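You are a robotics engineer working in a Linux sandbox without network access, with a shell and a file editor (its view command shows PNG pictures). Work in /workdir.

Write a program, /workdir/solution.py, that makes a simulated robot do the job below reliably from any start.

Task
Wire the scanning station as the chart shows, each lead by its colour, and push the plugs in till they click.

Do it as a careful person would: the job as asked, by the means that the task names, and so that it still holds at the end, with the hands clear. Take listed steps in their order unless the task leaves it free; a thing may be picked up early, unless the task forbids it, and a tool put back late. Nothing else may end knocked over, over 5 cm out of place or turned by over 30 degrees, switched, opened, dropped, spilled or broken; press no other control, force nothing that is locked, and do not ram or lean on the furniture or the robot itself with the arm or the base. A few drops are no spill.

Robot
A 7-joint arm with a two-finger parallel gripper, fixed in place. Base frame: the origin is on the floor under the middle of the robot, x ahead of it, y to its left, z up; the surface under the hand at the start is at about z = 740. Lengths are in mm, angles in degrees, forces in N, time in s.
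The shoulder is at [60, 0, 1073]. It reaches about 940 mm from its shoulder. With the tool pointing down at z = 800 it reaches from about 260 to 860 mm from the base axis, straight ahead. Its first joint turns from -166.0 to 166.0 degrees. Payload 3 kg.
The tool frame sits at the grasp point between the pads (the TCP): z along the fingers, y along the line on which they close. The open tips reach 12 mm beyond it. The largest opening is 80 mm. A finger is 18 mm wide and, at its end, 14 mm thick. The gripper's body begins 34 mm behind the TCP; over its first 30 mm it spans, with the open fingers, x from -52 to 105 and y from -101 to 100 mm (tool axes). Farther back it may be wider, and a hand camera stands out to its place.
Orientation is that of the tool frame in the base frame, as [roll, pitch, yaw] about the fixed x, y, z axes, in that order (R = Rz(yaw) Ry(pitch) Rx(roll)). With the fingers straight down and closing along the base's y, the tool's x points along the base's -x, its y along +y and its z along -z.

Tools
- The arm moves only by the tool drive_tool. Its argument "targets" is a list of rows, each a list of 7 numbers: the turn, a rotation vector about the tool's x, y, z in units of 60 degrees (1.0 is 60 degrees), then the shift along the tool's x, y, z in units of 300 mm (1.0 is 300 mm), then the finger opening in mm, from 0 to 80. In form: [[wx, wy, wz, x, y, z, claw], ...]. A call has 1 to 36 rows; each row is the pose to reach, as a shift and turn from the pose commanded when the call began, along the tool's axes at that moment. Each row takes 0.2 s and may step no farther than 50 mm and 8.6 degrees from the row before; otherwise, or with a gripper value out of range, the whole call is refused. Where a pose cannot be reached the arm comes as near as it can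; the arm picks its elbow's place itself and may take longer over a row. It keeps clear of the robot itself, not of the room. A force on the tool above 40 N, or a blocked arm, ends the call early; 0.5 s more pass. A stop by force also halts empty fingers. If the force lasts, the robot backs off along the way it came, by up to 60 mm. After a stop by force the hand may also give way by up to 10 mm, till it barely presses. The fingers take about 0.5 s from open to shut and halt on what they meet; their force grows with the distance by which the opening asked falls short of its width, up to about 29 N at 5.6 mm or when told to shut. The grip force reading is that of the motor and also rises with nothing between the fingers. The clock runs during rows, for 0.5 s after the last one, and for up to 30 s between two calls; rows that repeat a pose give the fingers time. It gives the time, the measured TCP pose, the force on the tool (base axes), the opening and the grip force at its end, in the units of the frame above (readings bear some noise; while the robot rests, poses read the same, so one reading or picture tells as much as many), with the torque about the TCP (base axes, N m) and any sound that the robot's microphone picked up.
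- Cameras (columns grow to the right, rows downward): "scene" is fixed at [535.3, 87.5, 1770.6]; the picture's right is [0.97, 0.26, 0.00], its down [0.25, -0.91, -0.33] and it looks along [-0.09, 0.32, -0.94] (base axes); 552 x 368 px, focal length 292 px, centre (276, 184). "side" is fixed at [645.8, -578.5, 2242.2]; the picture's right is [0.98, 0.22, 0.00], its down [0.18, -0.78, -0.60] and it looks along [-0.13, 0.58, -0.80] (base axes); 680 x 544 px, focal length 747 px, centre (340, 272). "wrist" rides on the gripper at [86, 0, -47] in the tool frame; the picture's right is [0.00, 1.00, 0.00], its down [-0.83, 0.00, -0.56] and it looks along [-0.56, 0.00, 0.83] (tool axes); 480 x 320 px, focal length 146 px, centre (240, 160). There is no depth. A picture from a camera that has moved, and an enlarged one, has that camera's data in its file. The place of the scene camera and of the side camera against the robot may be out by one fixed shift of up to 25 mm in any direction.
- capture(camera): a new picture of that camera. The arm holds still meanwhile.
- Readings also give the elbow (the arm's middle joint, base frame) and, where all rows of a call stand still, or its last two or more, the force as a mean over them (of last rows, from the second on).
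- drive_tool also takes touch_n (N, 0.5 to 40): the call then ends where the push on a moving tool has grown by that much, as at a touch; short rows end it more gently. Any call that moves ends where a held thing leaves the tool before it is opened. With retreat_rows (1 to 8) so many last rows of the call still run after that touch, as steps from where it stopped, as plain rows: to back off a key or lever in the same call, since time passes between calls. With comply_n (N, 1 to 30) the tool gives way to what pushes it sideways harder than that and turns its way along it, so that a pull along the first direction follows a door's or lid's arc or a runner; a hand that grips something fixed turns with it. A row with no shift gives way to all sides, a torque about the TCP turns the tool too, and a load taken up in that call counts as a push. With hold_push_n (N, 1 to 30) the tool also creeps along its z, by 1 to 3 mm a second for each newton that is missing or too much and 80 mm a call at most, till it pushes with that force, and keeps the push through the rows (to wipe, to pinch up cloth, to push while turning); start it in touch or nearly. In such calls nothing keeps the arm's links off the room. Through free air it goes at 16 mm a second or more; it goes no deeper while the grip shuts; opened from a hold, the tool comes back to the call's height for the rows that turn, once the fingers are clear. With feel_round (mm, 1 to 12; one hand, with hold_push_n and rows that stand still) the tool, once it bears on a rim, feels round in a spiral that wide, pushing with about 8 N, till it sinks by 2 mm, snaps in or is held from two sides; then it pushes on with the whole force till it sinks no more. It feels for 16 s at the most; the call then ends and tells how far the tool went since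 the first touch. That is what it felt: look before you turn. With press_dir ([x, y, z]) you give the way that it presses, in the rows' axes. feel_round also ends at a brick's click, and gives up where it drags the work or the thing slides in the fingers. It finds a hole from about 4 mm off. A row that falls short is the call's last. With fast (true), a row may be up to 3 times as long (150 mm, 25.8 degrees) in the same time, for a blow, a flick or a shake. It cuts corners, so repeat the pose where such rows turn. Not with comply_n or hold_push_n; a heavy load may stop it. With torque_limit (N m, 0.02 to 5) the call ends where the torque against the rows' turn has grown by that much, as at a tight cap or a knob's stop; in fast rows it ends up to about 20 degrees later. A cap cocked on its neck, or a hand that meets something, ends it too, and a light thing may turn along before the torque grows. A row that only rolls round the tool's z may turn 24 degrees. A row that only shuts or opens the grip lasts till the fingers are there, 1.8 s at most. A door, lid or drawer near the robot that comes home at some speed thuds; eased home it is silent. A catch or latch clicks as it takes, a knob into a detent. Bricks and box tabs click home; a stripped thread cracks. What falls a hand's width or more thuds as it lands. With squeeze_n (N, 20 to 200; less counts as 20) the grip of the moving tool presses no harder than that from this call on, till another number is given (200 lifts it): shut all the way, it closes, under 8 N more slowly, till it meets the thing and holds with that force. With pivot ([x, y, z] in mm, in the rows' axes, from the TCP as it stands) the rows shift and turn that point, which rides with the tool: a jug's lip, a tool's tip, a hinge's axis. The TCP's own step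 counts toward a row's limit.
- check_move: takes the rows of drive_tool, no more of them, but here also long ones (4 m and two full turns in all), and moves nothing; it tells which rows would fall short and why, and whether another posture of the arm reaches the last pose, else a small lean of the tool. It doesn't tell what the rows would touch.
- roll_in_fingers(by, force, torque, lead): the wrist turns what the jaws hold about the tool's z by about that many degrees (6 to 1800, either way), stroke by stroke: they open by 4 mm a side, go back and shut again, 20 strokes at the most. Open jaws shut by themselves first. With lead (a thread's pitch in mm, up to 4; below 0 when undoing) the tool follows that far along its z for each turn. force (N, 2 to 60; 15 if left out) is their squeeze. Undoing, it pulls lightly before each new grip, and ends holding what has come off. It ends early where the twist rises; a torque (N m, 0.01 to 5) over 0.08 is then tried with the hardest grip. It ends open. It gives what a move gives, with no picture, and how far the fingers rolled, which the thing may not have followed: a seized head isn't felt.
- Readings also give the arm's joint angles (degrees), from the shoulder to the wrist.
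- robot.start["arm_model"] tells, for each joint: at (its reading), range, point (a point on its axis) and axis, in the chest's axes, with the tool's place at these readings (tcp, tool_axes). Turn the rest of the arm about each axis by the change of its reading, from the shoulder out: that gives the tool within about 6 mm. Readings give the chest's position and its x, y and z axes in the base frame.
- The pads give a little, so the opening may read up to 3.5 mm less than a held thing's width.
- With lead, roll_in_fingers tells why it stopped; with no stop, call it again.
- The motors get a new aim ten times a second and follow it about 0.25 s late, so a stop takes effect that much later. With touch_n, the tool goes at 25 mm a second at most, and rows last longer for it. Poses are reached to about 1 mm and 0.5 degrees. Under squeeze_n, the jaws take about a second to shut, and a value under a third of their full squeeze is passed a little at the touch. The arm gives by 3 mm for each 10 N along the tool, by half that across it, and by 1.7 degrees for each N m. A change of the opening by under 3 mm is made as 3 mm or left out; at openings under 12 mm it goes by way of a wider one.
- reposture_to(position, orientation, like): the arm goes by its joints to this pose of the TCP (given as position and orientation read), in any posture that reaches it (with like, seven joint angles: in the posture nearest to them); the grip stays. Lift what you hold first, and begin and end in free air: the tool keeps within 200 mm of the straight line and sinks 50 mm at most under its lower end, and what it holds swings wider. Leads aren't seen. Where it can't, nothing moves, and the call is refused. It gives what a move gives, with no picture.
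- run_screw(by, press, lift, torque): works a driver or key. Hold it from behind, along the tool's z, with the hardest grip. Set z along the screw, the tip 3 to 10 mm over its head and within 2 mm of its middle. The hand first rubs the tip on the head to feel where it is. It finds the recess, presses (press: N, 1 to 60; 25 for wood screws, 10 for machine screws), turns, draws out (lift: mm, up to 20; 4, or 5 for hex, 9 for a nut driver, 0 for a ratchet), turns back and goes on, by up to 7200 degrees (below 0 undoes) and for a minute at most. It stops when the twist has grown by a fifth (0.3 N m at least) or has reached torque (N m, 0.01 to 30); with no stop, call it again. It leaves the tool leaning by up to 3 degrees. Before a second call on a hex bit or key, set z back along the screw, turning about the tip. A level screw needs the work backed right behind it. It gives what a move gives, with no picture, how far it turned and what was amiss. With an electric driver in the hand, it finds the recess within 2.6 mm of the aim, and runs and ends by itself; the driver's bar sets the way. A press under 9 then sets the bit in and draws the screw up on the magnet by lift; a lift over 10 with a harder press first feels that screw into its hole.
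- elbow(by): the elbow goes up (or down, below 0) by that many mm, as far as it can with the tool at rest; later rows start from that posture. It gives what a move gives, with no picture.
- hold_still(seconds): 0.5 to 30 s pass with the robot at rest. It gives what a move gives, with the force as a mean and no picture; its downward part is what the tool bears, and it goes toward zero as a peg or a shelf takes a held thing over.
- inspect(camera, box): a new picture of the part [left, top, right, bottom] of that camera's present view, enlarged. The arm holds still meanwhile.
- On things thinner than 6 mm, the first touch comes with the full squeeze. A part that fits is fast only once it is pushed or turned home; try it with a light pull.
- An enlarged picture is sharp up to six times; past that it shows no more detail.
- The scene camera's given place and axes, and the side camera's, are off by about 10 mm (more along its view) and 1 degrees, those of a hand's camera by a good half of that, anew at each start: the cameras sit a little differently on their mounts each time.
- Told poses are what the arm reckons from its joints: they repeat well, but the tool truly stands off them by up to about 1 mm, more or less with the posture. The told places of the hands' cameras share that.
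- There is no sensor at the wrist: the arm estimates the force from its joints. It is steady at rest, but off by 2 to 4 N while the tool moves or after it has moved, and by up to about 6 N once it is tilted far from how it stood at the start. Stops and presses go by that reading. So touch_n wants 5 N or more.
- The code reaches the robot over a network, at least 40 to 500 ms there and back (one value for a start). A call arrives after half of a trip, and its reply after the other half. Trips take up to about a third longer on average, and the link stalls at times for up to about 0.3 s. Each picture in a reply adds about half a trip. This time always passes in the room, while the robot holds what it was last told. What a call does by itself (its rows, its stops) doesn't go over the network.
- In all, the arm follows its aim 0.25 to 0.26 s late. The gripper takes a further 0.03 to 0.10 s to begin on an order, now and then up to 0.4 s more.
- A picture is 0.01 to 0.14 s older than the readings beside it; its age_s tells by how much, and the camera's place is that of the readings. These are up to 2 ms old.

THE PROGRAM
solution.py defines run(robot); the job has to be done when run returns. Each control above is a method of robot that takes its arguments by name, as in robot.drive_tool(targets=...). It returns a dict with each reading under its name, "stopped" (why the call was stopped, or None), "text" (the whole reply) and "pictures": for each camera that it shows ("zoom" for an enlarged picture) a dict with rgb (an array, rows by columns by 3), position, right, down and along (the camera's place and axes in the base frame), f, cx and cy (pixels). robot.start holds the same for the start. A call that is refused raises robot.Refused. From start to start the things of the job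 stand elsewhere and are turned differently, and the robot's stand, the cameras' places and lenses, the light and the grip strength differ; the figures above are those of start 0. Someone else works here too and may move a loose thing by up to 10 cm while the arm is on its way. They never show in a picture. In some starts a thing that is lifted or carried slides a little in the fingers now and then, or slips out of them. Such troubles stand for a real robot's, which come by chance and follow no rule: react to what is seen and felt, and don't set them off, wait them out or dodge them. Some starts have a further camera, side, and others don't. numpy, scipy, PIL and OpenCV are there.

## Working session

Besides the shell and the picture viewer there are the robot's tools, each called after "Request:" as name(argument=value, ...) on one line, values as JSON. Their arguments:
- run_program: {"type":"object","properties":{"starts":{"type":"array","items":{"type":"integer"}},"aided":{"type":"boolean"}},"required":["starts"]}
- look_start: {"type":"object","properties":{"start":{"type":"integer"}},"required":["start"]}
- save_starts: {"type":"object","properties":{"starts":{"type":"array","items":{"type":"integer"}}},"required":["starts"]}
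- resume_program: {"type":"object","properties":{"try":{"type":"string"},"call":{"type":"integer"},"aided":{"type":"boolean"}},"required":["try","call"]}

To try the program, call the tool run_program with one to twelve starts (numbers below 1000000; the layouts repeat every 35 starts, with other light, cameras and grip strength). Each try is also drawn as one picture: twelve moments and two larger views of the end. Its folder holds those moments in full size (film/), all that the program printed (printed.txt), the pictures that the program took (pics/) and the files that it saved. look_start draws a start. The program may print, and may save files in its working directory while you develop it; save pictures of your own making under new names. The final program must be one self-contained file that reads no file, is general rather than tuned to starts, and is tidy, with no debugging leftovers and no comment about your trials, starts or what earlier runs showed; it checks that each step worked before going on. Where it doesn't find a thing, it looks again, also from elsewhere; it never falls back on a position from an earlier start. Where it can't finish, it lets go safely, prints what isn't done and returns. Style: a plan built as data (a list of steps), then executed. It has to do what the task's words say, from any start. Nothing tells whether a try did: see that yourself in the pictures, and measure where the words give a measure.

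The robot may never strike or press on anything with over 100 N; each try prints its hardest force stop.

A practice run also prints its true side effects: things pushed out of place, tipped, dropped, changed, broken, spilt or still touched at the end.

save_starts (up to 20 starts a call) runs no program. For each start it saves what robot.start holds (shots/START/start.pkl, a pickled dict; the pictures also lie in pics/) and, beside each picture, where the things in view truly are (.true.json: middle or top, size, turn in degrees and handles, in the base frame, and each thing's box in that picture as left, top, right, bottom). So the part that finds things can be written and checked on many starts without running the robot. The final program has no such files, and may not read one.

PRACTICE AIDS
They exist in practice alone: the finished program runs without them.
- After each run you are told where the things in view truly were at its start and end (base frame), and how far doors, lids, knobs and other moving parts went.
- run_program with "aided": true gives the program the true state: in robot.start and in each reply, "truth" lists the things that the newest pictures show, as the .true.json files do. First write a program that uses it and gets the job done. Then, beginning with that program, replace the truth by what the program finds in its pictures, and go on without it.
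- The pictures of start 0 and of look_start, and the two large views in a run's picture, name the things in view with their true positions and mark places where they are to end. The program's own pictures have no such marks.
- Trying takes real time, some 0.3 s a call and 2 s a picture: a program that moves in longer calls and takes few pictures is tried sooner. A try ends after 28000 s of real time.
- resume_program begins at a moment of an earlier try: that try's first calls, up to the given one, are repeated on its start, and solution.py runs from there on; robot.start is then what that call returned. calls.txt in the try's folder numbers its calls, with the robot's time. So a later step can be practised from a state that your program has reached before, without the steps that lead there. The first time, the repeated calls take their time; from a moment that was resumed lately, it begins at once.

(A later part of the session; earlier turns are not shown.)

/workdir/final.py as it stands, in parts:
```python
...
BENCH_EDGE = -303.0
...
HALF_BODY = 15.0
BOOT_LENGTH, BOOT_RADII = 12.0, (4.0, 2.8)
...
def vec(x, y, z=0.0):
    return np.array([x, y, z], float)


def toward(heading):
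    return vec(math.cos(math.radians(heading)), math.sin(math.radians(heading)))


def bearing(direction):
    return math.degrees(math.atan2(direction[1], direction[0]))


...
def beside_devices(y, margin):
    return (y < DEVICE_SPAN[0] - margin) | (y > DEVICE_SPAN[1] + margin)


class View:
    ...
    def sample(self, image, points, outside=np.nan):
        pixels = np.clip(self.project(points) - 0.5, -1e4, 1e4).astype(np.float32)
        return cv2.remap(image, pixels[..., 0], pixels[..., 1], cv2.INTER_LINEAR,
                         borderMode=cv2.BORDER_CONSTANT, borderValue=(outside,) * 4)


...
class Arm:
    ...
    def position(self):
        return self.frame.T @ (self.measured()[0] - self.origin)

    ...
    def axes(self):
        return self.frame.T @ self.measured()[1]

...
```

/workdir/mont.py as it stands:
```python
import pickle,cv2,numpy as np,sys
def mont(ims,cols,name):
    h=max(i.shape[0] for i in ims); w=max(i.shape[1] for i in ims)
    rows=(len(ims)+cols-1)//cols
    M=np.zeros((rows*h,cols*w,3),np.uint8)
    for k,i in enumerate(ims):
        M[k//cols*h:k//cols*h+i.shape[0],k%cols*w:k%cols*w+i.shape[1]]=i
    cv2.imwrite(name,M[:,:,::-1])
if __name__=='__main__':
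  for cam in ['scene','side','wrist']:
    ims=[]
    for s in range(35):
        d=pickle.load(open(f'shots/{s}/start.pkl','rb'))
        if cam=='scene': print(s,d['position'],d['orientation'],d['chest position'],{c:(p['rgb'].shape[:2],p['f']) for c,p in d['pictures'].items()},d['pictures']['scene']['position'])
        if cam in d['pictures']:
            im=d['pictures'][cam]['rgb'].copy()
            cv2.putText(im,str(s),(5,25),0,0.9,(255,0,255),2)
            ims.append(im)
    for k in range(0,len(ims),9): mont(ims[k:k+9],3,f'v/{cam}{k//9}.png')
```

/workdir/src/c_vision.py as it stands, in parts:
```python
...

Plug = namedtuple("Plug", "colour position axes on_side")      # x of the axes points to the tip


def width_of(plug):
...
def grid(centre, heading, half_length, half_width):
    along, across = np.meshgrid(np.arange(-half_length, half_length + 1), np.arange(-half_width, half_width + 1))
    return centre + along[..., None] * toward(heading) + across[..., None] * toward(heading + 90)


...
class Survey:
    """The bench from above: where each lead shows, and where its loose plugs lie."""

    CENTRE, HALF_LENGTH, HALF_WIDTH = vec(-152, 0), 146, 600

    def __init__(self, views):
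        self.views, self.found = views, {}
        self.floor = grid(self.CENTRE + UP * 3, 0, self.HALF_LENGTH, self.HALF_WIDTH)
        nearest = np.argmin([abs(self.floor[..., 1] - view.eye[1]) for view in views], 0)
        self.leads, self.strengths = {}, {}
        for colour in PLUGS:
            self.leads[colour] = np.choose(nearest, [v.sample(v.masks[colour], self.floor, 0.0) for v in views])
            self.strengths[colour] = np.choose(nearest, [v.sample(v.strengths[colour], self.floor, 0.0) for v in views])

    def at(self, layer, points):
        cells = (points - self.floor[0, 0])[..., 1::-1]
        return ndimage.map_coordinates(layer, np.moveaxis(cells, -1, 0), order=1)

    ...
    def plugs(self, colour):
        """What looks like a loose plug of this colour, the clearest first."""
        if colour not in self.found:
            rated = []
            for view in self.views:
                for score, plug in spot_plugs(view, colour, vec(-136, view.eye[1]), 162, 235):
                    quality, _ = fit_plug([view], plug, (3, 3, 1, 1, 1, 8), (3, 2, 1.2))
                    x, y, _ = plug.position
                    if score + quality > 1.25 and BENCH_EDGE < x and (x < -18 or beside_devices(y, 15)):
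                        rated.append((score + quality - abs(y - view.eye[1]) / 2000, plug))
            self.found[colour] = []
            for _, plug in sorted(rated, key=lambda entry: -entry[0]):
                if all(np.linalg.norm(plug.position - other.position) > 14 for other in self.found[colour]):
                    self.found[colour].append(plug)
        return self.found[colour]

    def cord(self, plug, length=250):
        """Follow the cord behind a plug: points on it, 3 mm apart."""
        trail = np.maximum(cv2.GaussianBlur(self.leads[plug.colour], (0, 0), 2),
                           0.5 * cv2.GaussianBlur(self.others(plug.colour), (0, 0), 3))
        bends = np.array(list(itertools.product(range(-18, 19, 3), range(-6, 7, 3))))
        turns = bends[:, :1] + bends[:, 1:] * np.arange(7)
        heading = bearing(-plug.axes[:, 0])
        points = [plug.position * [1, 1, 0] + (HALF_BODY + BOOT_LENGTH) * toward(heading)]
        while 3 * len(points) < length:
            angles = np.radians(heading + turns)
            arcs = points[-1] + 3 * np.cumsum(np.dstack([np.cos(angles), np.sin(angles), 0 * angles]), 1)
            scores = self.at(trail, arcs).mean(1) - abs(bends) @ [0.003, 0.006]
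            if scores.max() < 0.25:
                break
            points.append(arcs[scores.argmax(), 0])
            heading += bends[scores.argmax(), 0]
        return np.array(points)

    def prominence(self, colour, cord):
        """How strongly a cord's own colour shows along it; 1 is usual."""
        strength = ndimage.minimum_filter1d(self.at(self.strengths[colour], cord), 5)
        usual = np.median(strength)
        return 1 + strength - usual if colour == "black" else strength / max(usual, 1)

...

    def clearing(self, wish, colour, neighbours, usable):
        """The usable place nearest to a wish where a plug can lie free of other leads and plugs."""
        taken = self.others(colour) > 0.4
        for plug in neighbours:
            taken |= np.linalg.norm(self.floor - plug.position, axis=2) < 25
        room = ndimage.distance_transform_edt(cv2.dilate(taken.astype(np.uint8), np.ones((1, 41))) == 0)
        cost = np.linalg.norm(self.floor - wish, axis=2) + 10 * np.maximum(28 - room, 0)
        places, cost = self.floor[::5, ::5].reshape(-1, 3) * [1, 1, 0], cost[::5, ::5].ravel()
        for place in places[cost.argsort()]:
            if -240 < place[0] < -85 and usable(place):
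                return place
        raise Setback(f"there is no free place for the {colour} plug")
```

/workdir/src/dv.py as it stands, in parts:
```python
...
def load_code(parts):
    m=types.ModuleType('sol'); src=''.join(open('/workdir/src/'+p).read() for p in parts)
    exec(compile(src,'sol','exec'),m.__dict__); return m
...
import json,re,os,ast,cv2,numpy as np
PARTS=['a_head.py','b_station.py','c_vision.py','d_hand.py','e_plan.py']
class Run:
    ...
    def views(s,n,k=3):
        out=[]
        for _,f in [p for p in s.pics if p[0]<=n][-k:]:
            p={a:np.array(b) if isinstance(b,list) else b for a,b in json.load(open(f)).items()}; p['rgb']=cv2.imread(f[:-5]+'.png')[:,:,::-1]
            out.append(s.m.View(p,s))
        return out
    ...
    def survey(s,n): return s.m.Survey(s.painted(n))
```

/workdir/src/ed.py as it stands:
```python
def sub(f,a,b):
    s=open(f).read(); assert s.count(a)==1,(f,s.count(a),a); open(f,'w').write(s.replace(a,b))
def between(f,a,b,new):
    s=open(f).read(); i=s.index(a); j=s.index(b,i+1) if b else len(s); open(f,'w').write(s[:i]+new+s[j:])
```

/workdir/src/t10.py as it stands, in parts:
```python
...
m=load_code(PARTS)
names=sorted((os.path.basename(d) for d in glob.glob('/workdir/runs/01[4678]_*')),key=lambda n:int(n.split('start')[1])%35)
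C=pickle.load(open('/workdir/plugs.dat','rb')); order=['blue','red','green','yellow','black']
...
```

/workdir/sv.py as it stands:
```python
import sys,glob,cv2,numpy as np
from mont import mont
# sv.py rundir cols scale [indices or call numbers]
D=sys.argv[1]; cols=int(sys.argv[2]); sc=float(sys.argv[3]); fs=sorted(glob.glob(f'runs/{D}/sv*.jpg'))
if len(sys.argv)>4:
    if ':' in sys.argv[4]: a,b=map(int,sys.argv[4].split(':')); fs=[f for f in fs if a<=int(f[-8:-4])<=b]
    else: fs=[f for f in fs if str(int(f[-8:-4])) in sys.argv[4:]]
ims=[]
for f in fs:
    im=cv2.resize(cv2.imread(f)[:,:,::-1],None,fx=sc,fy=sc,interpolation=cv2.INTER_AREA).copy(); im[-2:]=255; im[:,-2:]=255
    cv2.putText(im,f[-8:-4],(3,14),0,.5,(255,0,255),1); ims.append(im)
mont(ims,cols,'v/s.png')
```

```bash
cd /workdir; python sv.py 020_start82 2 0.6; ./lg.sh 020_start100 | cut -c1-150 | awk '!/grip None/' | head -120
```

```text
#### 020_start100
   [19|24] station 24 [474.9, 549.6, 740.3] 45.04 [-10.65, 9.53, -8.17, -0.32, -0.19, -0.3]
[310|566] == blue computer WEIGH -1 None
   [323|582] seen q=0.79 blue [-99.4, -30.8, 10.8] hd=-107 pitch=-14.0 roll=-0.9 side=0  TRUE [-99.2, -32.6, 10.8] hd=-107 tilt=75
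   [331|594]   stop: stopped in row 15: the force on the tool changed by as much as was asked; the commanded po [1.6, 7.6, -0.9] 15.4 [-151.3, -27.3, 
   [331|597] SETBACK the blue lead caught on something gap 15.4
   [333|599]   stop: stopped in row 6: the force on the tool changed by as much as was asked; the commanded pos [6.0, 11.7, -2.7] 15.4 [-153.3, -24.1,
   [333|601] SETBACK the blue lead caught on something gap 15.4
   [334|601]   heard pop
   [355|634]   heard pop
[396|748] == black computer POWER 1 None
   [409|766] seen q=0.24 black [-61.6, -16.6, 6.6] hd=-152 pitch=-0.2 roll=-0.0 side=0  TRUE [-55.3, -16.4, 10.8] hd=25 tilt=72
   [409|766] SETBACK the black plug is not where it was seen gap 50.0
   [416|776] SETBACK no loose black plug is in sight gap 50.0
   [429|798] seen q=0.28 black [-58.7, -16.1, 7.2] hd=-150 pitch=0.5 roll=-0.4 side=0  TRUE [-55.3, -16.4, 10.8] hd=25 tilt=72
   [429|798] SETBACK the black plug is not where it was seen gap 50.0
   [442|819] seen q=0.23 black [2.8, -656.7, 5.2] hd=-5 pitch=-0.7 roll=1.1 side=0  TRUE [-55.3, -16.4, 10.8] hd=25 tilt=72
   [442|819] SETBACK the black plug is not where it was seen gap 50.0
   [449|828] SETBACK no loose black plug is in sight gap 50.0
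   [462|855] seen q=0.32 black [-58.1, -15.9, 7.5] hd=-149 pitch=0.7 roll=-0.6 side=0  TRUE [-55.3, -16.4, 10.8] hd=25 tilt=72
   [462|855] SETBACK the black plug is not where it was seen gap 50.0
   [469|865] SETBACK no loose black plug is in sight gap 50.0
   [482|889] seen q=0.22 black [6.0, -657.3, 4.4] hd=-5 pitch=-0.3 roll=0.8 side=0  TRUE [-55.3, -16.4, 10.8] hd=25 tilt=72
   [482|889] SETBACK the black plug is not where it was seen gap 50.0
   [493|903] seated supply ONE False q=0.00 [0.0, 0.0, 0.0]  TRUE [-16.8, 264.7, 41.8] hd=6 tilt=91
   [501|911] seated computer PRINT False q=0.00 [0.0, 0.0, 0.0]  TRUE [-55.4, -59.1, 14.8] hd=-59 tilt=56
   [511|920] seated scale DATA False q=0.97 [-6.4, 3.3, -0.2]  TRUE [-20.8, -214.1, 40.8] hd=-9 tilt=92
[513|922] == red supply ONE 1 None
   [519|929] SETBACK no loose red plug is in sight gap 50.0
   [526|938] SETBACK no loose red plug is in sight gap 50.0
   [533|948] SETBACK no loose red plug is in sight gap 50.0
   [540|958] SETBACK no loose red plug is in sight gap 50.0
   [553|974] seen q=0.19 red [-77.9, -32.8, 9.9] hd=-39 pitch=3.1 roll=6.8 side=0  TRUE [-17.3, 5.1, 10.8] hd=45 tilt=75
   [553|974] SETBACK the red plug is not where it was seen gap 50.0
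   [560|984] SETBACK no loose red plug is in sight gap 50.0
   [573|1003] seen q=0.12 red [-77.4, -34.5, 12.8] hd=-35 pitch=4.5 roll=1.1 side=0  TRUE [-17.3, 5.1, 10.8] hd=45 tilt=75
   [573|1003] SETBACK the red plug is not where it was seen gap 50.0
   [580|1012] SETBACK no loose red plug is in sight gap 50.0
[581|1015] == green computer PRINT 1 None
   [587|1021] SETBACK no loose green plug is in sight gap 50.0
   [594|1029] SETBACK no loose green plug is in sight gap 50.0
   [607|1045] seen q=0.39 green [-55.5, -56.3, 13.7] hd=-60 pitch=-24.9 roll=2.8 side=0  TRUE [-55.4, -59.1, 14.8] hd=-59 tilt=56
   [607|1045] SETBACK the green plug is not where it was seen gap 50.0
   [614|1055] SETBACK no loose green plug is in sight gap 50.0
   [621|1063] SETBACK no loose green plug is in sight gap 50.0
   [628|1071] SETBACK no loose green plug is in sight gap 50.0
   [641|1086] seen q=0.42 green [-55.5, -56.3, 13.7] hd=-57 pitch=-28.3 roll=4.3 side=0  TRUE [-55.4, -59.1, 14.8] hd=-59 tilt=56
   [641|1086] SETBACK the green plug is not where it was seen gap 50.0
   [648|1095] SETBACK no loose green plug is in sight gap 50.0
[649|1097] == blue scale DATA -1 -230
   [655|1104] SETBACK no loose blue plug is in sight gap 50.0
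   [662|1112] SETBACK no loose blue plug is in sight gap 50.0
   [675|1131] seen q=0.16 blue [-54.4, -47.9, 6.7] hd=111 pitch=0.3 roll=0.1 side=0  TRUE [-15.0, -105.2, 41.8] hd=-1 tilt=90
   [675|1131] SETBACK the blue plug is not where it was seen gap 50.0
   [688|1151] seen q=0.00 blue [23.7, -663.6, 7.1] hd=97 pitch=-0.0 roll=0.0 side=0  TRUE [-20.8, -214.1, 40.8] hd=-9 tilt=92
   [688|1151] SETBACK the blue plug is not where it was seen gap 50.0
   [695|1161] SETBACK no loose blue plug is in sight gap 50.0
   [702|1170] SETBACK no loose blue plug is in sight gap 50.0
   [709|1179] SETBACK no loose blue plug is in sight gap 50.0
   [722|1196] seen q=0.04 blue [-187.7, -664.8, 6.5] hd=86 pitch=0.2 roll=0.1 side=0  TRUE [-20.8, -214.1, 40.8] hd=-9 tilt=92
   [722|1196] SETBACK the blue plug is not where it was seen gap 50.0
[723|1198] == black computer POWER 1 None
   [735|1217] seen q=0.26 black [-59.7, -15.7, 7.7] hd=-153 pitch=0.3 roll=-0.9 side=0  TRUE [-55.3, -16.4, 10.8] hd=25 tilt=72
   [735|1217] SETBACK the black plug is not where it was seen gap 50.0
   [748|1237] seen q=0.06 black [-24.6, -319.3, 16.0] hd=-174 pitch=-2.2 roll=-3.7 side=0  TRUE [-55.3, -16.4, 10.8] hd=25 tilt=72
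   [748|1237] SETBACK the black plug is not where it was seen gap 50.0
   [755|1246] SETBACK no loose black plug is in sight gap 50.0
   [768|1266] seen q=0.17 black [6.2, -657.1, 4.4] hd=-7 pitch=0.4 roll=0.3 side=0  TRUE [-55.3, -16.4, 10.8] hd=25 tilt=72
   [768|1266] SETBACK the black plug is not where it was seen gap 50.0
   [781|1285] seen q=0.28 black [-59.6, -15.7, 7.6] hd=-152 pitch=0.2 roll=-0.2 side=0  TRUE [-55.3, -16.4, 10.8] hd=25 tilt=72
   [781|1285] SETBACK the black plug is not where it was seen gap 50.0
   [788|1295] SETBACK no loose black plug is in sight gap 50.0
   [801|1318] seen q=0.26 black [-60.1, -15.8, 7.5] hd=-153 pitch=0.3 roll=-0.6 side=0  TRUE [-55.3, -16.4, 10.8] hd=25 tilt=72
   [801|1318] SETBACK the black plug is not where it was seen gap 50.0
   [814|1340] seen q=0.15 black [3.4, -657.1, 4.7] hd=-7 pitch=-0.2 roll=0.7 side=0  TRUE [-55.3, -16.4, 10.8] hd=25 tilt=72
   [814|1340] SETBACK the black plug is not where it was seen gap 50.0
[827|1357] == red supply ONE 1 None
   [833|1364] SETBACK no loose red plug is in sight gap 50.0
   [840|1374] SETBACK no loose red plug is in sight gap 50.0
   [853|1394] seen q=0.08 red [-77.3, -38.8, 7.2] hd=-47 pitch=-0.3 roll=0.0 side=0  TRUE [-17.3, 5.1, 10.8] hd=45 tilt=75
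   [853|1394] SETBACK the red plug is not where it was seen gap 50.0
   [860|1404] SETBACK no loose red plug is in sight gap 50.0
   [867|1415] SETBACK no loose red plug is in sight gap 50.0
   [880|1431] seen q=0.21 red [-77.2, -33.0, 9.4] hd=-40 pitch=3.9 roll=6.5 side=0  TRUE [-17.3, 5.1, 10.8] hd=45 tilt=75
   [880|1431] SETBACK the red plug is not where it was seen gap 50.0
   [887|1440] SETBACK no loose red plug is in sight gap 50.0
   [894|1450] SETBACK no loose red plug is in sight gap 50.0
[895|1453] == green computer PRINT 1 None
   [907|1466] seen q=0.15 green [-66.5, -24.7, 10.9] hd=-35 pitch=-1.8 roll=4.9 side=0  TRUE [-55.4, -59.1, 14.8] hd=-59 tilt=56
   [907|1466] SETBACK the green plug is not where it was seen gap 50.0
   [914|1474] SETBACK no loose green plug is in sight gap 50.0
   [927|1490] seen q=0.49 green [-55.3, -57.1, 14.6] hd=-55 pitch=-34.0 roll=5.7 side=0  TRUE [-55.4, -59.1, 14.8] hd=-59 tilt=56
   [927|1490] TUG green [-109.0, -7.0, 13.0] -39 -> [-183.0, -55.0]
   [933|1501] SETBACK the fingers did not close on the green cord alone gap 24.1
   [941|1511] SETBACK no loose green plug is in sight gap 50.0
   [948|1520] SETBACK no loose green plug is in sight gap 50.0
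   [955|1529] SETBACK no loose green plug is in sight gap 50.0
   [968|1547] seen q=0.38 green [-56.5, -56.4, 12.9] hd=-61 pitch=-24.1 roll=3.7 side=0  TRUE [-56.9, -59.1, 14.8] hd=-60 tilt=56
   [968|1547] SETBACK the green plug is not where it was seen gap 50.0
   [975|1558] SETBACK no loose green plug is in sight gap 50.0
[976|1560] == blue scale DATA -1 -230
   [982|1566] SETBACK no loose blue plug is in sight gap 50.0
   [989|1576] SETBACK no loose blue plug is in sight gap 50.0
   [996|1585] SETBACK no loose blue plug is in sight gap 50.0
   [1009|1604] seen q=0.04 blue [-189.3, -664.5, 6.4] hd=85 pitch=-0.0 roll=0.0 side=0  TRUE [-20.8, -214.1, 40.8] hd=-9 tilt=92
   [1009|1604] SETBACK the blue plug is not where it was seen gap 50.0
   [1016|1615] SETBACK no loose blue plug is in sight gap 50.0
   [1023|1624] SETBACK no loose blue plug is in sight gap 50.0
   [1030|1634] SETBACK no loose blue plug is in sight gap 50.0
   [1043|1651] seen q=0.04 blue [-185.3, -665.2, 6.5] hd=85 pitch=0.0 roll=0.0 side=0  TRUE [-20.8, -214.1, 40.8] hd=-9 tilt=92
   [1043|1651] SETBACK the blue plug is not where it was seen gap 50.0
[1044|1654] == black computer POWER 1 None
   [1056|1671] seen q=0.28 black [-65.7, -21.8, 10.7] hd=-147 pitch=10.4 roll=7.3 side=0  TRUE [-59.6, -19.1, 10.8] hd=31 tilt=72
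   [1056|1671] SETBACK the black plug is not where it was seen gap 50.0
   [1063|1679] SETBACK no loose black plug is in sight gap 50.0
   [1076|1702] seen q=0.23 black [-67.4, -21.4, 12.4] hd=-142 pitch=2.5 roll=-3.9 side=0  TRUE [-59.6, -19.1, 10.8] hd=31 tilt=72
   [1076|1702] SETBACK the black plug is not where it was seen gap 50.0
   [1089|1723] seen q=0.22 black [4.9, -656.7, 5.8] hd=-5 pitch=-0.9 roll=0.9 side=0  TRUE [-59.6, -19.1, 10.8] hd=31 tilt=72
   [1089|1723] SETBACK the black plug is not where it was seen gap 50.0
   [1096|1734] SETBACK no loose black plug is in sight gap 50.0
```

View /workdir/v/s.png

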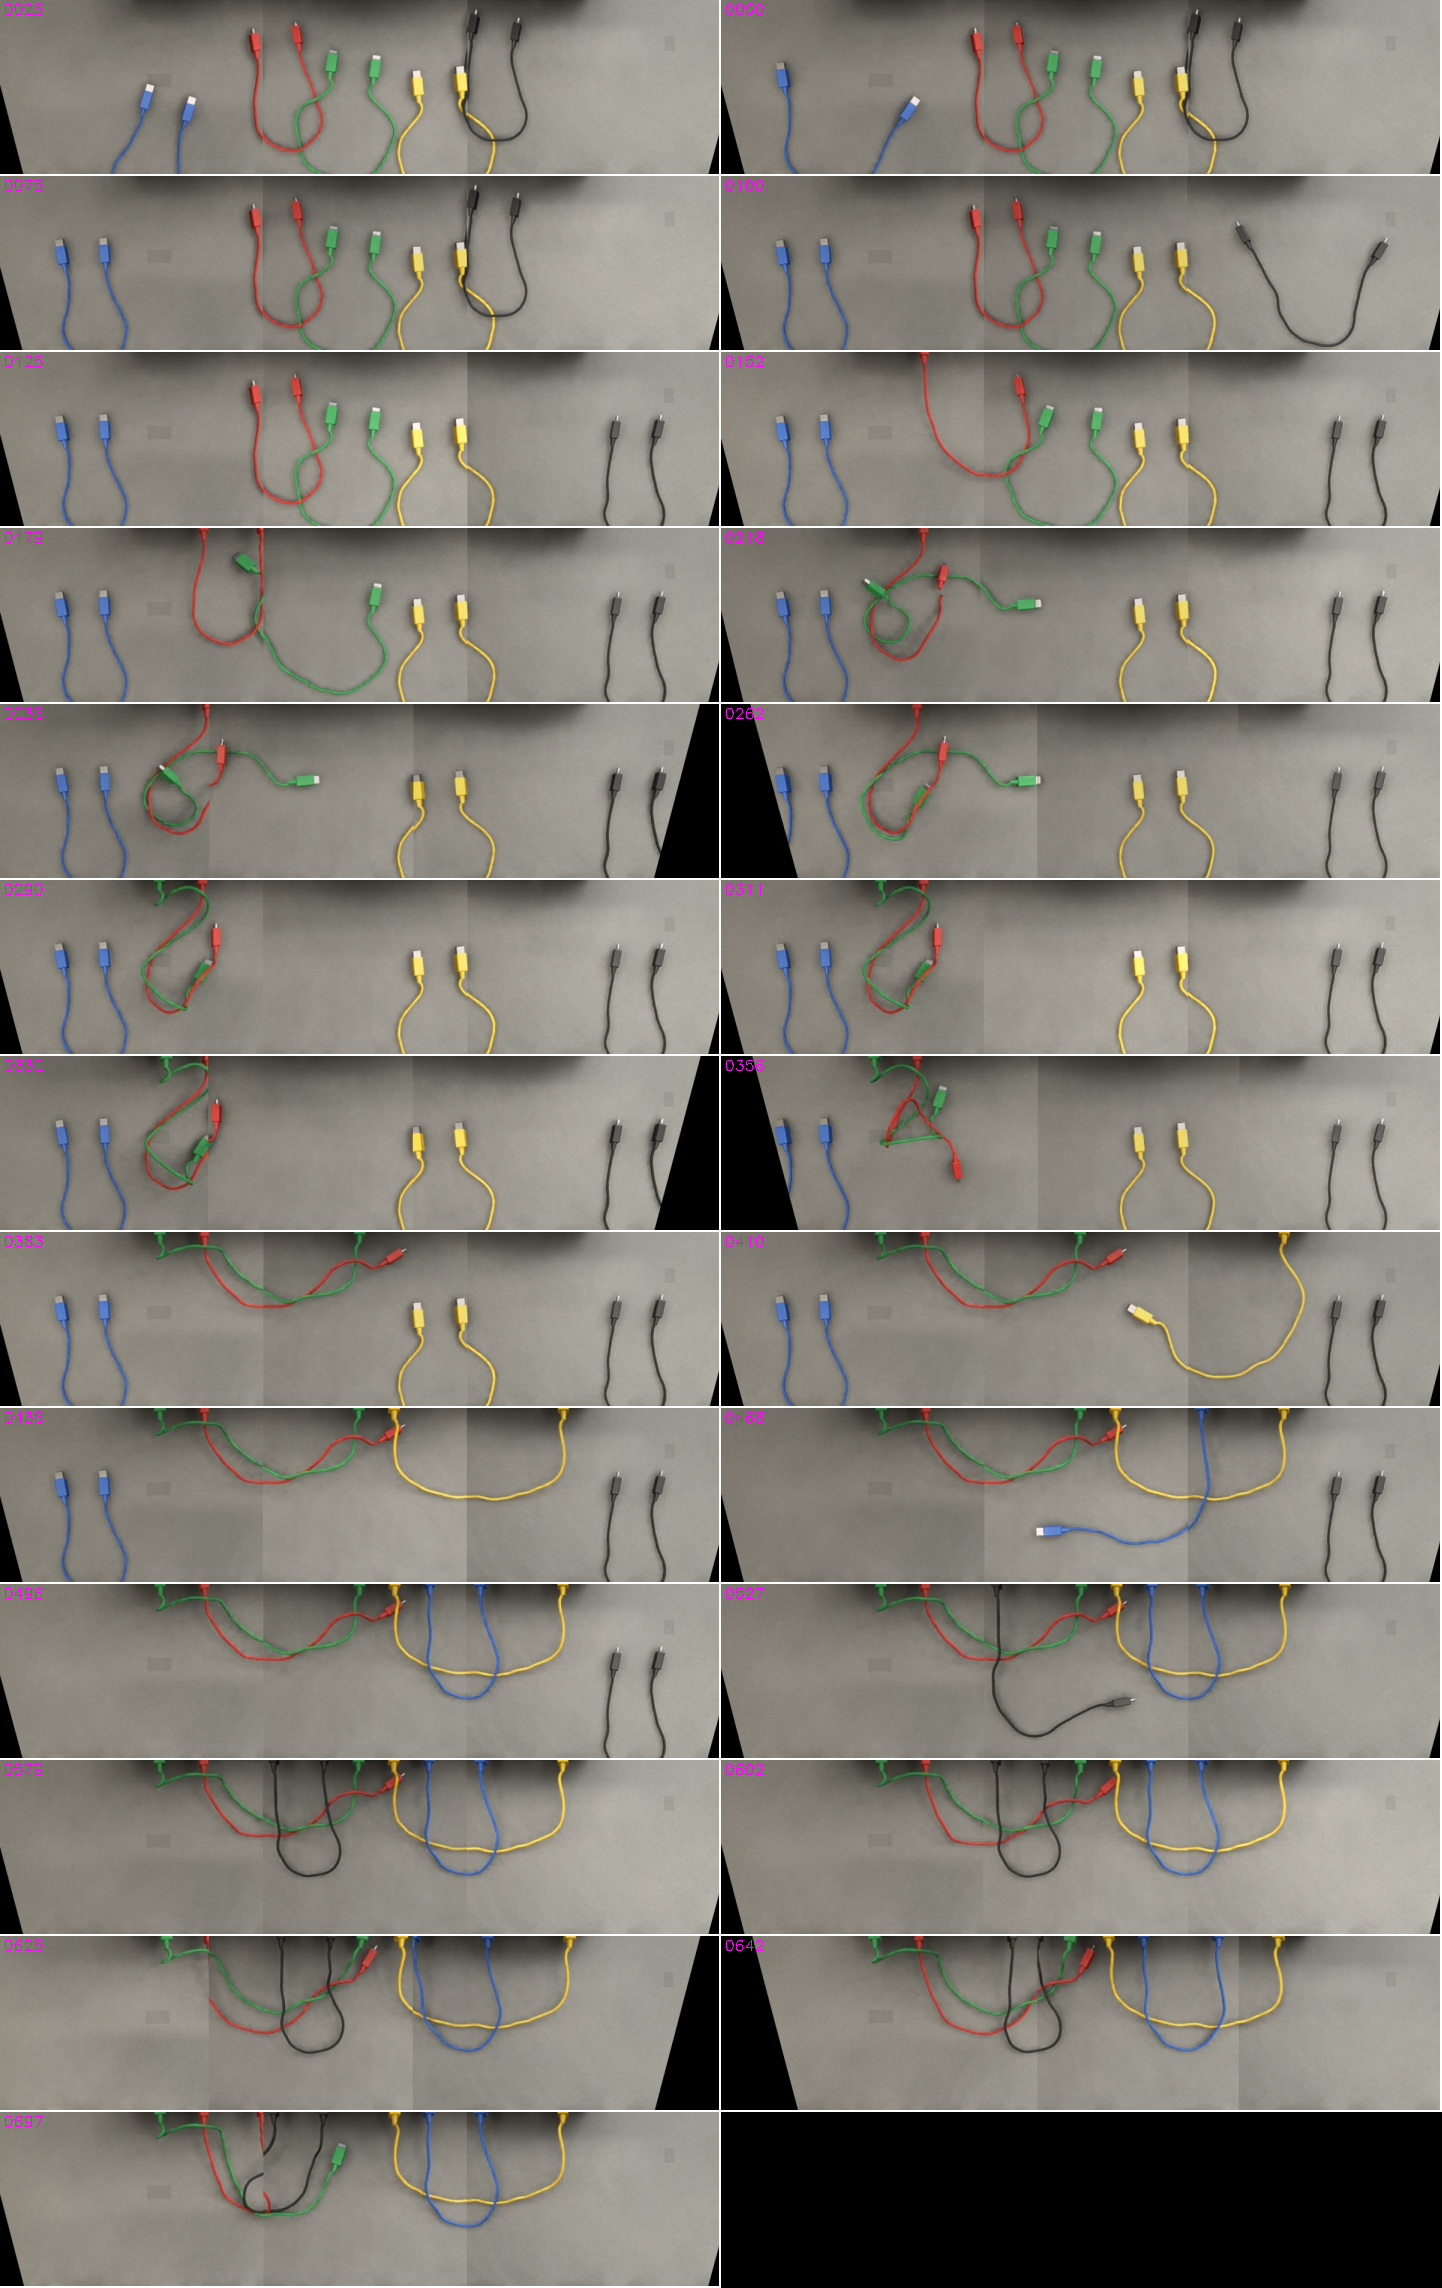

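```bash
cd /workdir/src; cat > t11.py <<'E'
from dv import *
m=load_code(PARTS)
names={int(os.path.basename(d).split('start')[1])%35:os.path.basename(d) for d in glob.glob('/workdir/runs/01[4678]_*')}
ims=[]
for k in map(int,sys.argv[1:]):
    R=Run(names[k],m); V=R.views(R.surveys[0])
    fl=m.grid(m.vec(-200,0,3),0,200,600); nr=np.argmin([abs(fl[...,1]-v.eye[1]) for v in V],0)
    im=np.choose(nr[...,None],[v.sample(v.rgb,fl,0.) for v in V]).transpose(1,0,2)[::-1,::-1].astype(np.uint8)
    im=cv2.resize(im,None,fx=.6,fy=.6,interpolation=cv2.INTER_AREA).copy(); cv2.putText(im,str(k),(3,14),0,.5,(255,0,255),1); ims.append(im)
mont(ims,2,'/workdir/v/s.png')
E
python t11.py 4 6 9 10 17 32 1 15 19 20 22 24 25 29 30 33
```

```text
(no output)
```

View /workdir/v/s.png

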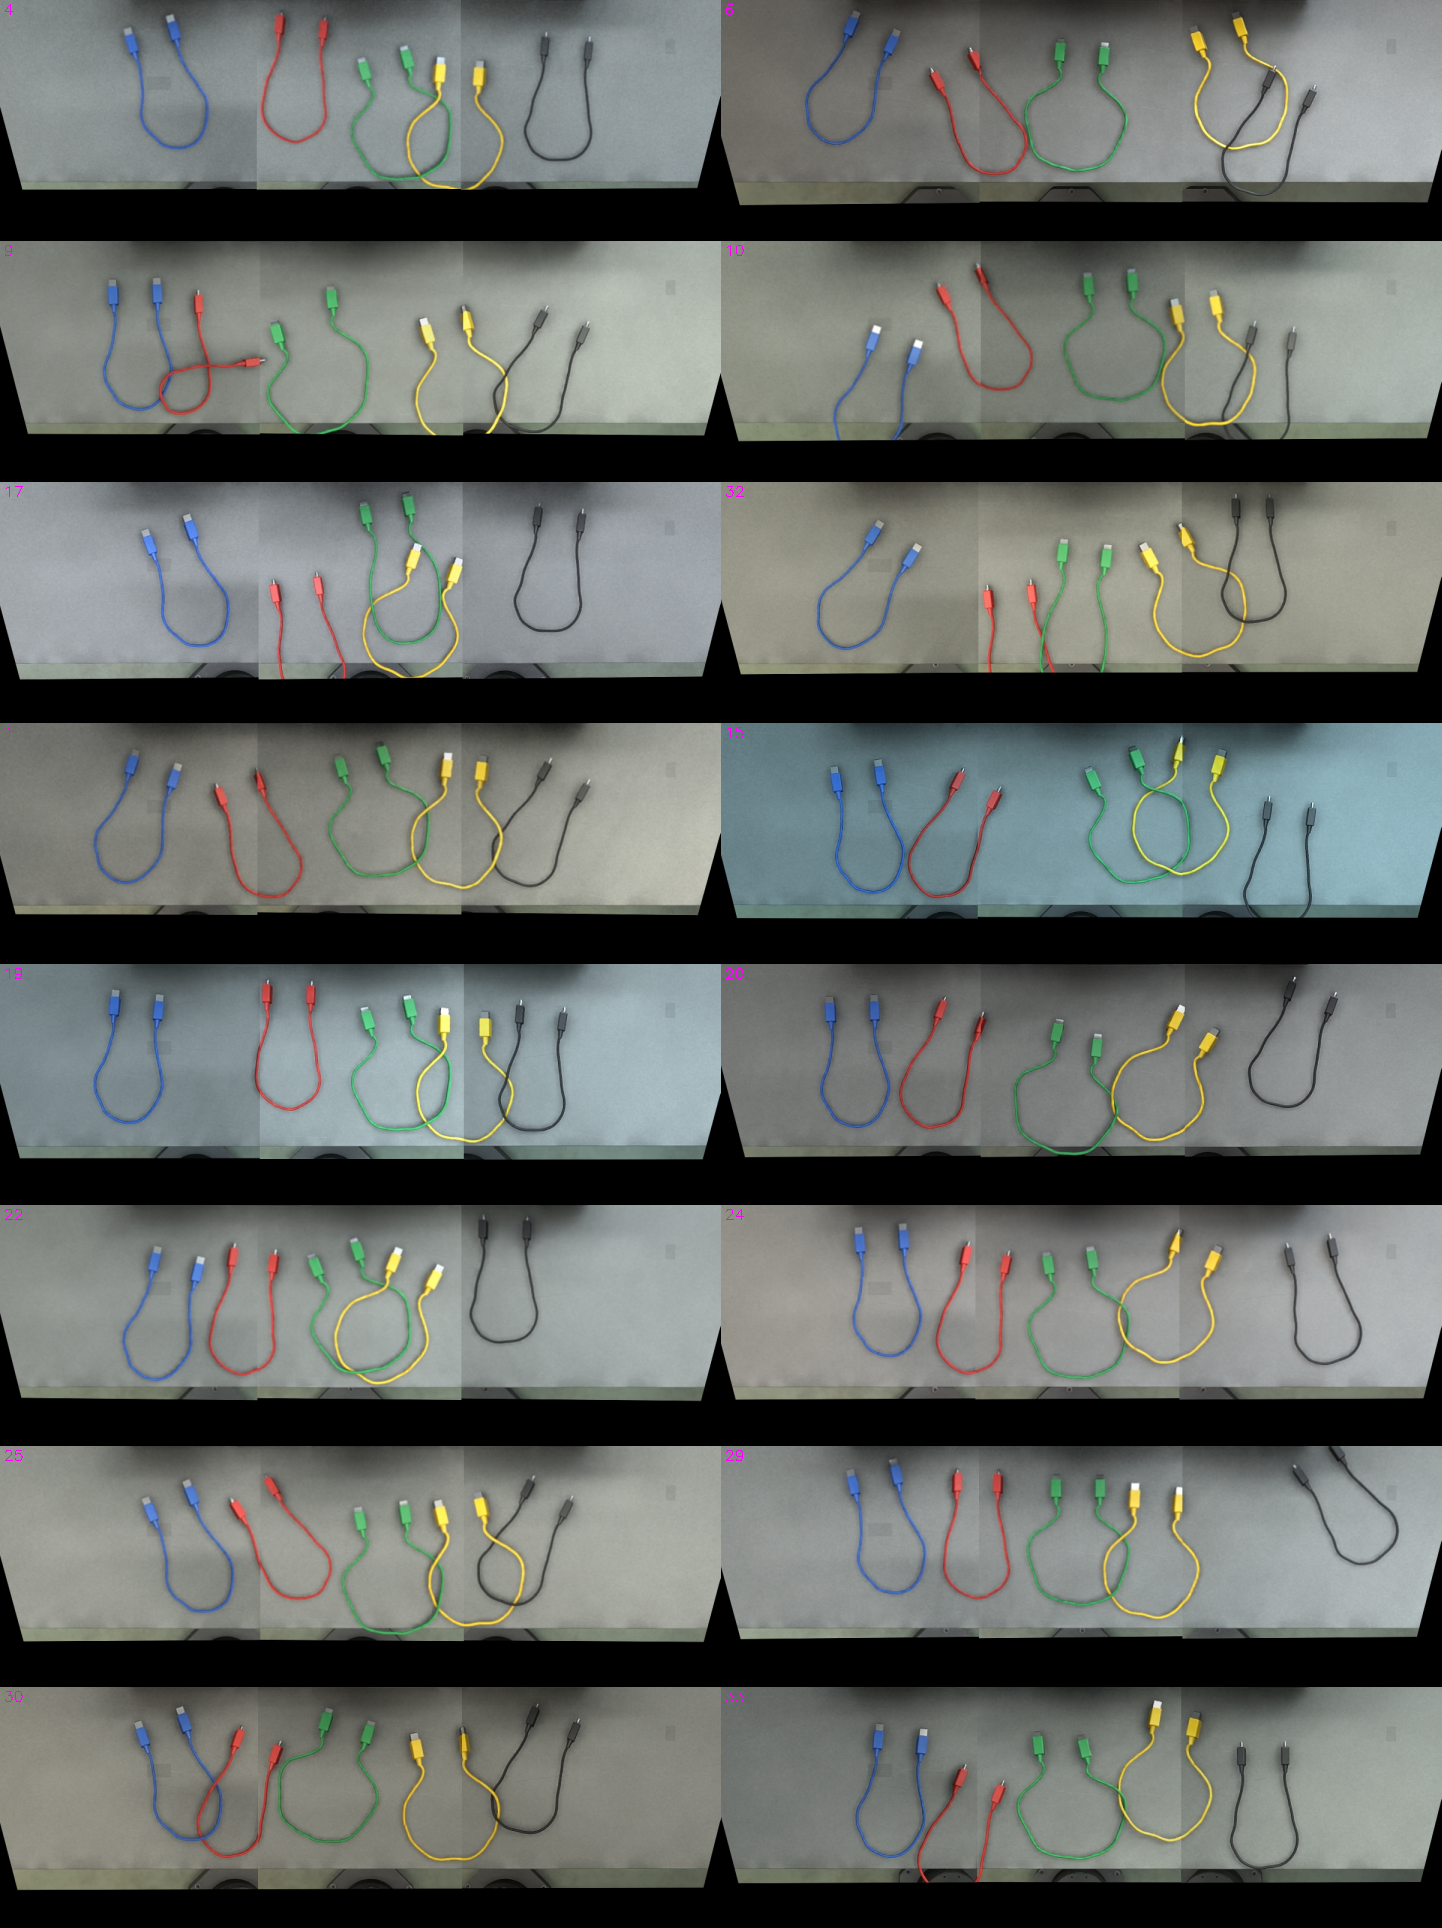

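```bash
cd /workdir/src; python - <<'E'
from dv import *
m=load_code(PARTS)
R=Run('020_start82',m)
for v in R.views(25): print(v.rgb.shape,v.f,v.centre,v.eye,v.axes[:,2])
for v in R.views(31): print(v.rgb.shape,v.f,v.centre,v.eye,v.axes[:,2])
E
sed -n 1,40p /workdir/runs/020_start82/calls.txt | cut -c1-120; nproc
```

```text
(320, 480, 3) 303.9 [240.  265.4] [-183.01726311  332.30763089  357.255524  ] [ 0.33448758 -0.00429988 -0.94233283]
(320, 480, 3) 304.5 [241.  265.6] [-183.11029961   -8.16495901  356.757814  ] [ 0.33378176 -0.00429938 -0.94263562]
(320, 480, 3) 303.9 [240.  265.4] [-183.70042168 -348.84594277  356.644401  ] [ 0.33363943 -0.00260509 -0.94274291]
(320, 480, 3) 705.9 [470.3 174.5] [-259.13031203  417.20012735  230.32037   ] [ 0.37990082 -0.00307551 -0.92497684]
(320, 480, 3) 695.4 [ 15.5 171.9] [-260.14166919  279.52449808  228.928419  ] [ 0.3791958  -0.00378113 -0.92527547]
(320, 480, 3) 488.7 [238.3 537.1] [-160.77274383  348.07791555  228.298544  ] [ 0.56650816 -0.00442309 -0.82412119]
1 2.8 s drive_tool
2 4.6 s drive_tool
3 4.7 s capture
4 8.2 s drive_tool
5 8.3 s inspect
6 10.2 s drive_tool
7 10.3 s inspect
8 12.1 s drive_tool
9 12.2 s inspect
10 14.1 s drive_tool
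11 14.2 s inspect
12 16.2 s drive_tool
13 16.4 s inspect
14 18.2 s drive_tool
15 18.3 s inspect
16 20.9 s drive_tool
17 21.1 s inspect
18 22.7 s drive_tool
19 22.8 s inspect
20 25.0 s drive_tool
21 25.1 s inspect
22 27.4 s drive_tool
23 27.7 s inspect
24 30.0 s drive_tool
25 30.1 s inspect
26 39.9 s drive_tool
27 40.0 s inspect
28 42.3 s drive_tool
29 42.4 s inspect
30 43.7 s drive_tool
31 43.8 s inspect
32 45.5 s drive_tool
33 46.5 s drive_tool
34 48.2 s drive_tool
35 50.4 s drive_tool
36 51.8 s drive_tool
37 52.9 s drive_tool
38 54.6 s drive_tool
39 60.9 s drive_tool
40 62.2 s drive_tool
2
```

```bash
cd /workdir/src; cp -r /workdir/src /tmp/src_v20; python - <<'E'
from ed import *
sub('c_vision.py','CENTRE, HALF_LENGTH, HALF_WIDTH = vec(-152, 0), 146, 600','CENTRE, HALF_LENGTH, HALF_WIDTH = vec(-226, 0), 220, 600')
sub('c_vision.py','''    def __init__(self, views):
        self.views, self.found = views, {}''','''    def __init__(self, views, found=()):
        self.views, self.found = views, dict(found)''')
sub('c_vision.py','''if score + quality > 1.25 and BENCH_EDGE < x and (x < -18 or beside_devices(y, 15)):''','''on_bench = BENCH_EDGE < x and abs(y) < self.HALF_WIDTH and (x < -18 or beside_devices(y, 15))
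                    if score + quality > 1.25 and on_bench:''')
sub('c_vision.py','def cord(self, plug, length=250):','def cord(self, plug, length=300):')
between('c_vision.py','    def prominence(','    def clearing(','''    def course(self, plug):
        """A plug and the cord behind it as points, 1 mm apart."""
        ahead = toward(bearing(plug.axes[:, 0]))
        body = plug.position * [1, 1, 0] + np.arange(HALF_BODY, -HALF_BODY - BOOT_LENGTH, -3)[:, None] * ahead
        return ndimage.zoom(np.r_[body, self.cord(plug)], (3, 1), order=1)

    def lead(self, colour):
        """Points along a whole loose lead, from one plug to the other."""
        halves = [self.course(plug)[::way] for plug, way in zip(self.plugs(colour), (1, -1))]
        return np.concatenate([np.zeros((0, 3)), *halves])

    def encloses(self, colour, point):
        return cv2.pointPolygonTest(self.lead(colour)[:, :2].astype(np.float32), point[:2].tolist(), False) > 0

    def prominence(self, colour, course):
        """How strongly a lead's own colour shows along it; 1 is usual."""
        strength = ndimage.minimum_filter1d(self.at(self.strengths[colour], course), 5)
        usual = np.median(strength)
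        return 1 + strength - usual if colour == "black" else strength / max(usual, 1)

    def crossings(self, plug, other):
        """Where the cord behind a plug crosses another lead, the nearest place first."""
        own, theirs = self.course(plug), self.lead(other)
        gaps = np.linalg.norm(own[:, None] - theirs, axis=2)
        nearest, gaps = gaps.argmin(1), gaps.min(1)
        on_top = self.prominence(plug.colour, own) - self.prominence(other, theirs)[nearest]
        return [Crossing(k, own[k], on_top[k])
                for k in np.flatnonzero((gaps < 1.5) & (gaps == ndimage.minimum_filter1d(gaps, 21)))]

''')
sub('c_vision.py','''Plug = namedtuple("Plug", "colour position axes on_side")      # x of the axes points to the tip
''','''Plug = namedtuple("Plug", "colour position axes on_side")      # x of the axes points to the tip
Crossing = namedtuple("Crossing", "distance point on_top")
''')
E
cat > t10.py <<'E'
from dv import *
import pickle
m=load_code(PARTS)
names=sorted((os.path.basename(d) for d in glob.glob('/workdir/runs/01[4678]_*')),key=lambda n:int(n.split('start')[1])%35)
C=pickle.load(open('/workdir/plugs.dat','rb')); order=['blue','red','green','yellow','black']
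for n in names:
    R=Run(n,m); S=R.survey(R.surveys[0]); S.found={c:[m.Plug(*p) for p in v] for c,v in C[n].items()}
    t=''
    for a,b in zip(order,order[1:]):
        pa=min(S.plugs(a)[:2],key=lambda p:p.position[1]); pb=max(S.plugs(b)[:2],key=lambda p:p.position[1])
        A,B=S.crossings(pa,b),S.crossings(pb,a)
        if A or B: t+=f'  {a[:3]} '+' '.join(f'{c.distance}:{c.on_top:+.2f}' for c in A)+f' /{b[:3]} '+' '.join(f'{c.distance}:{c.on_top:+.2f}' for c in B)+' in'*bool(S.encloses(a,pb.position))+' IN'*bool(S.encloses(b,pa.position))
    print(int(n.split('start')[1])%35,t)
E
time python t10.py
```

```text
1   gre 141:-1.12 234:+0.91 /yel 94:+1.14 191:-0.86  yel 128:+1.18 179:+1.17 /bla 140:-1.19 193:-1.18
2   red 93:+2.50 /gre 290:-2.29 IN  gre 78:-1.15 162:-1.25 /yel 164:+1.16 244:+1.27
3   yel 134:+1.19 300:+1.28 /bla 53:-1.20 182:-1.28
4   gre 105:-0.45 267:+0.99 /yel 55:+0.44 211:-0.94
5   gre 75:-1.04 226:-1.26 /yel 134:+1.03 294:+1.25
6   yel 317:-0.57 /bla 148:+0.55 in
7   red 106:-1.17 282:-1.32 /gre 78:+1.17 243:+1.44
8   blu 69:-2.07 /red 200:+2.06 283:+2.05
9   blu 151:-1.82 194:-2.02 /red 274:+2.04 321:+1.82  yel 131:-0.51 202:+1.32 /bla 126:+0.51 200:-1.25
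10   yel 117:-0.66 /bla 47:+0.62
11 
12   red 128:-0.97 229:+2.44 /gre 88:+0.97 189:-2.43  yel 64:-0.38 134:-0.79 /bla 162:+0.38 238:+0.79
13   yel 170:+1.08 188:+1.13 /bla 118:-1.09
14 
15   gre 79:+0.84 256:-1.05 /yel 94:-0.84 275:+1.07
16 
17   gre  /yel 123:-0.87 in
18   yel 118:-0.57 203:-0.76 /bla 124:+0.56 213:+0.75
19   gre 115:-1.03 250:+1.05 /yel 63:+1.01 199:-1.02  yel 112:-0.91 182:-0.92 /bla 123:+0.91 191:+0.91
20   gre 107:-1.07 140:+0.82 /yel 190:+1.09 222:-0.84
21   red 46:+1.76 219:+2.33 /gre 92:-1.90 330:-2.47  yel 125:-0.84 268:+1.31 /bla 77:+0.82 214:-1.34
22   gre 94:-0.53 319:+1.12 /yel 55:+0.53 254:-1.08
23   yel 259:-0.75 /bla 102:+0.76 in
24   gre 111:+0.66 175:-1.05 /yel 161:-0.65 222:+1.00
25   gre 117:-1.10 198:+0.88 /yel 97:+1.09 180:-0.86  yel 75:+1.18 207:-0.43 /bla 115:-1.18 267:+0.43
26   gre 131:+0.86 155:+1.01 /yel 119:-0.87 143:-1.02
27 
28   blu 197:-2.15 /red 250:+2.16 IN  red 82:-1.10 182:-1.67 /gre 160:+1.21 263:+1.84  yel 115:+0.82 177:+1.10 /bla 140:-0.82 203:-1.09
29   gre 114:-1.13 221:+0.86 /yel 85:+1.14 195:-0.88
30   blu 129:-1.78 235:+1.60 /red 100:+1.75 199:-1.58  yel 117:+1.38 163:-0.70 /bla 160:-1.38 205:+0.67
31   blu 127:-1.72 204:-1.80 /red 117:+1.76 192:+1.84
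32   red 96:-1.49 /gre 169:+1.49  yel 113:-0.56 205:-0.61 /bla 122:+0.57 222:+0.67
33   gre 117:+0.87 154:-1.15 /yel 160:-0.83 196:+1.14
34   gre 99:+0.67 201:+0.82 /yel 151:-0.67 253:-0.83
real	0m52.203s
user	0m44.705s
sys	0m2.353s
```

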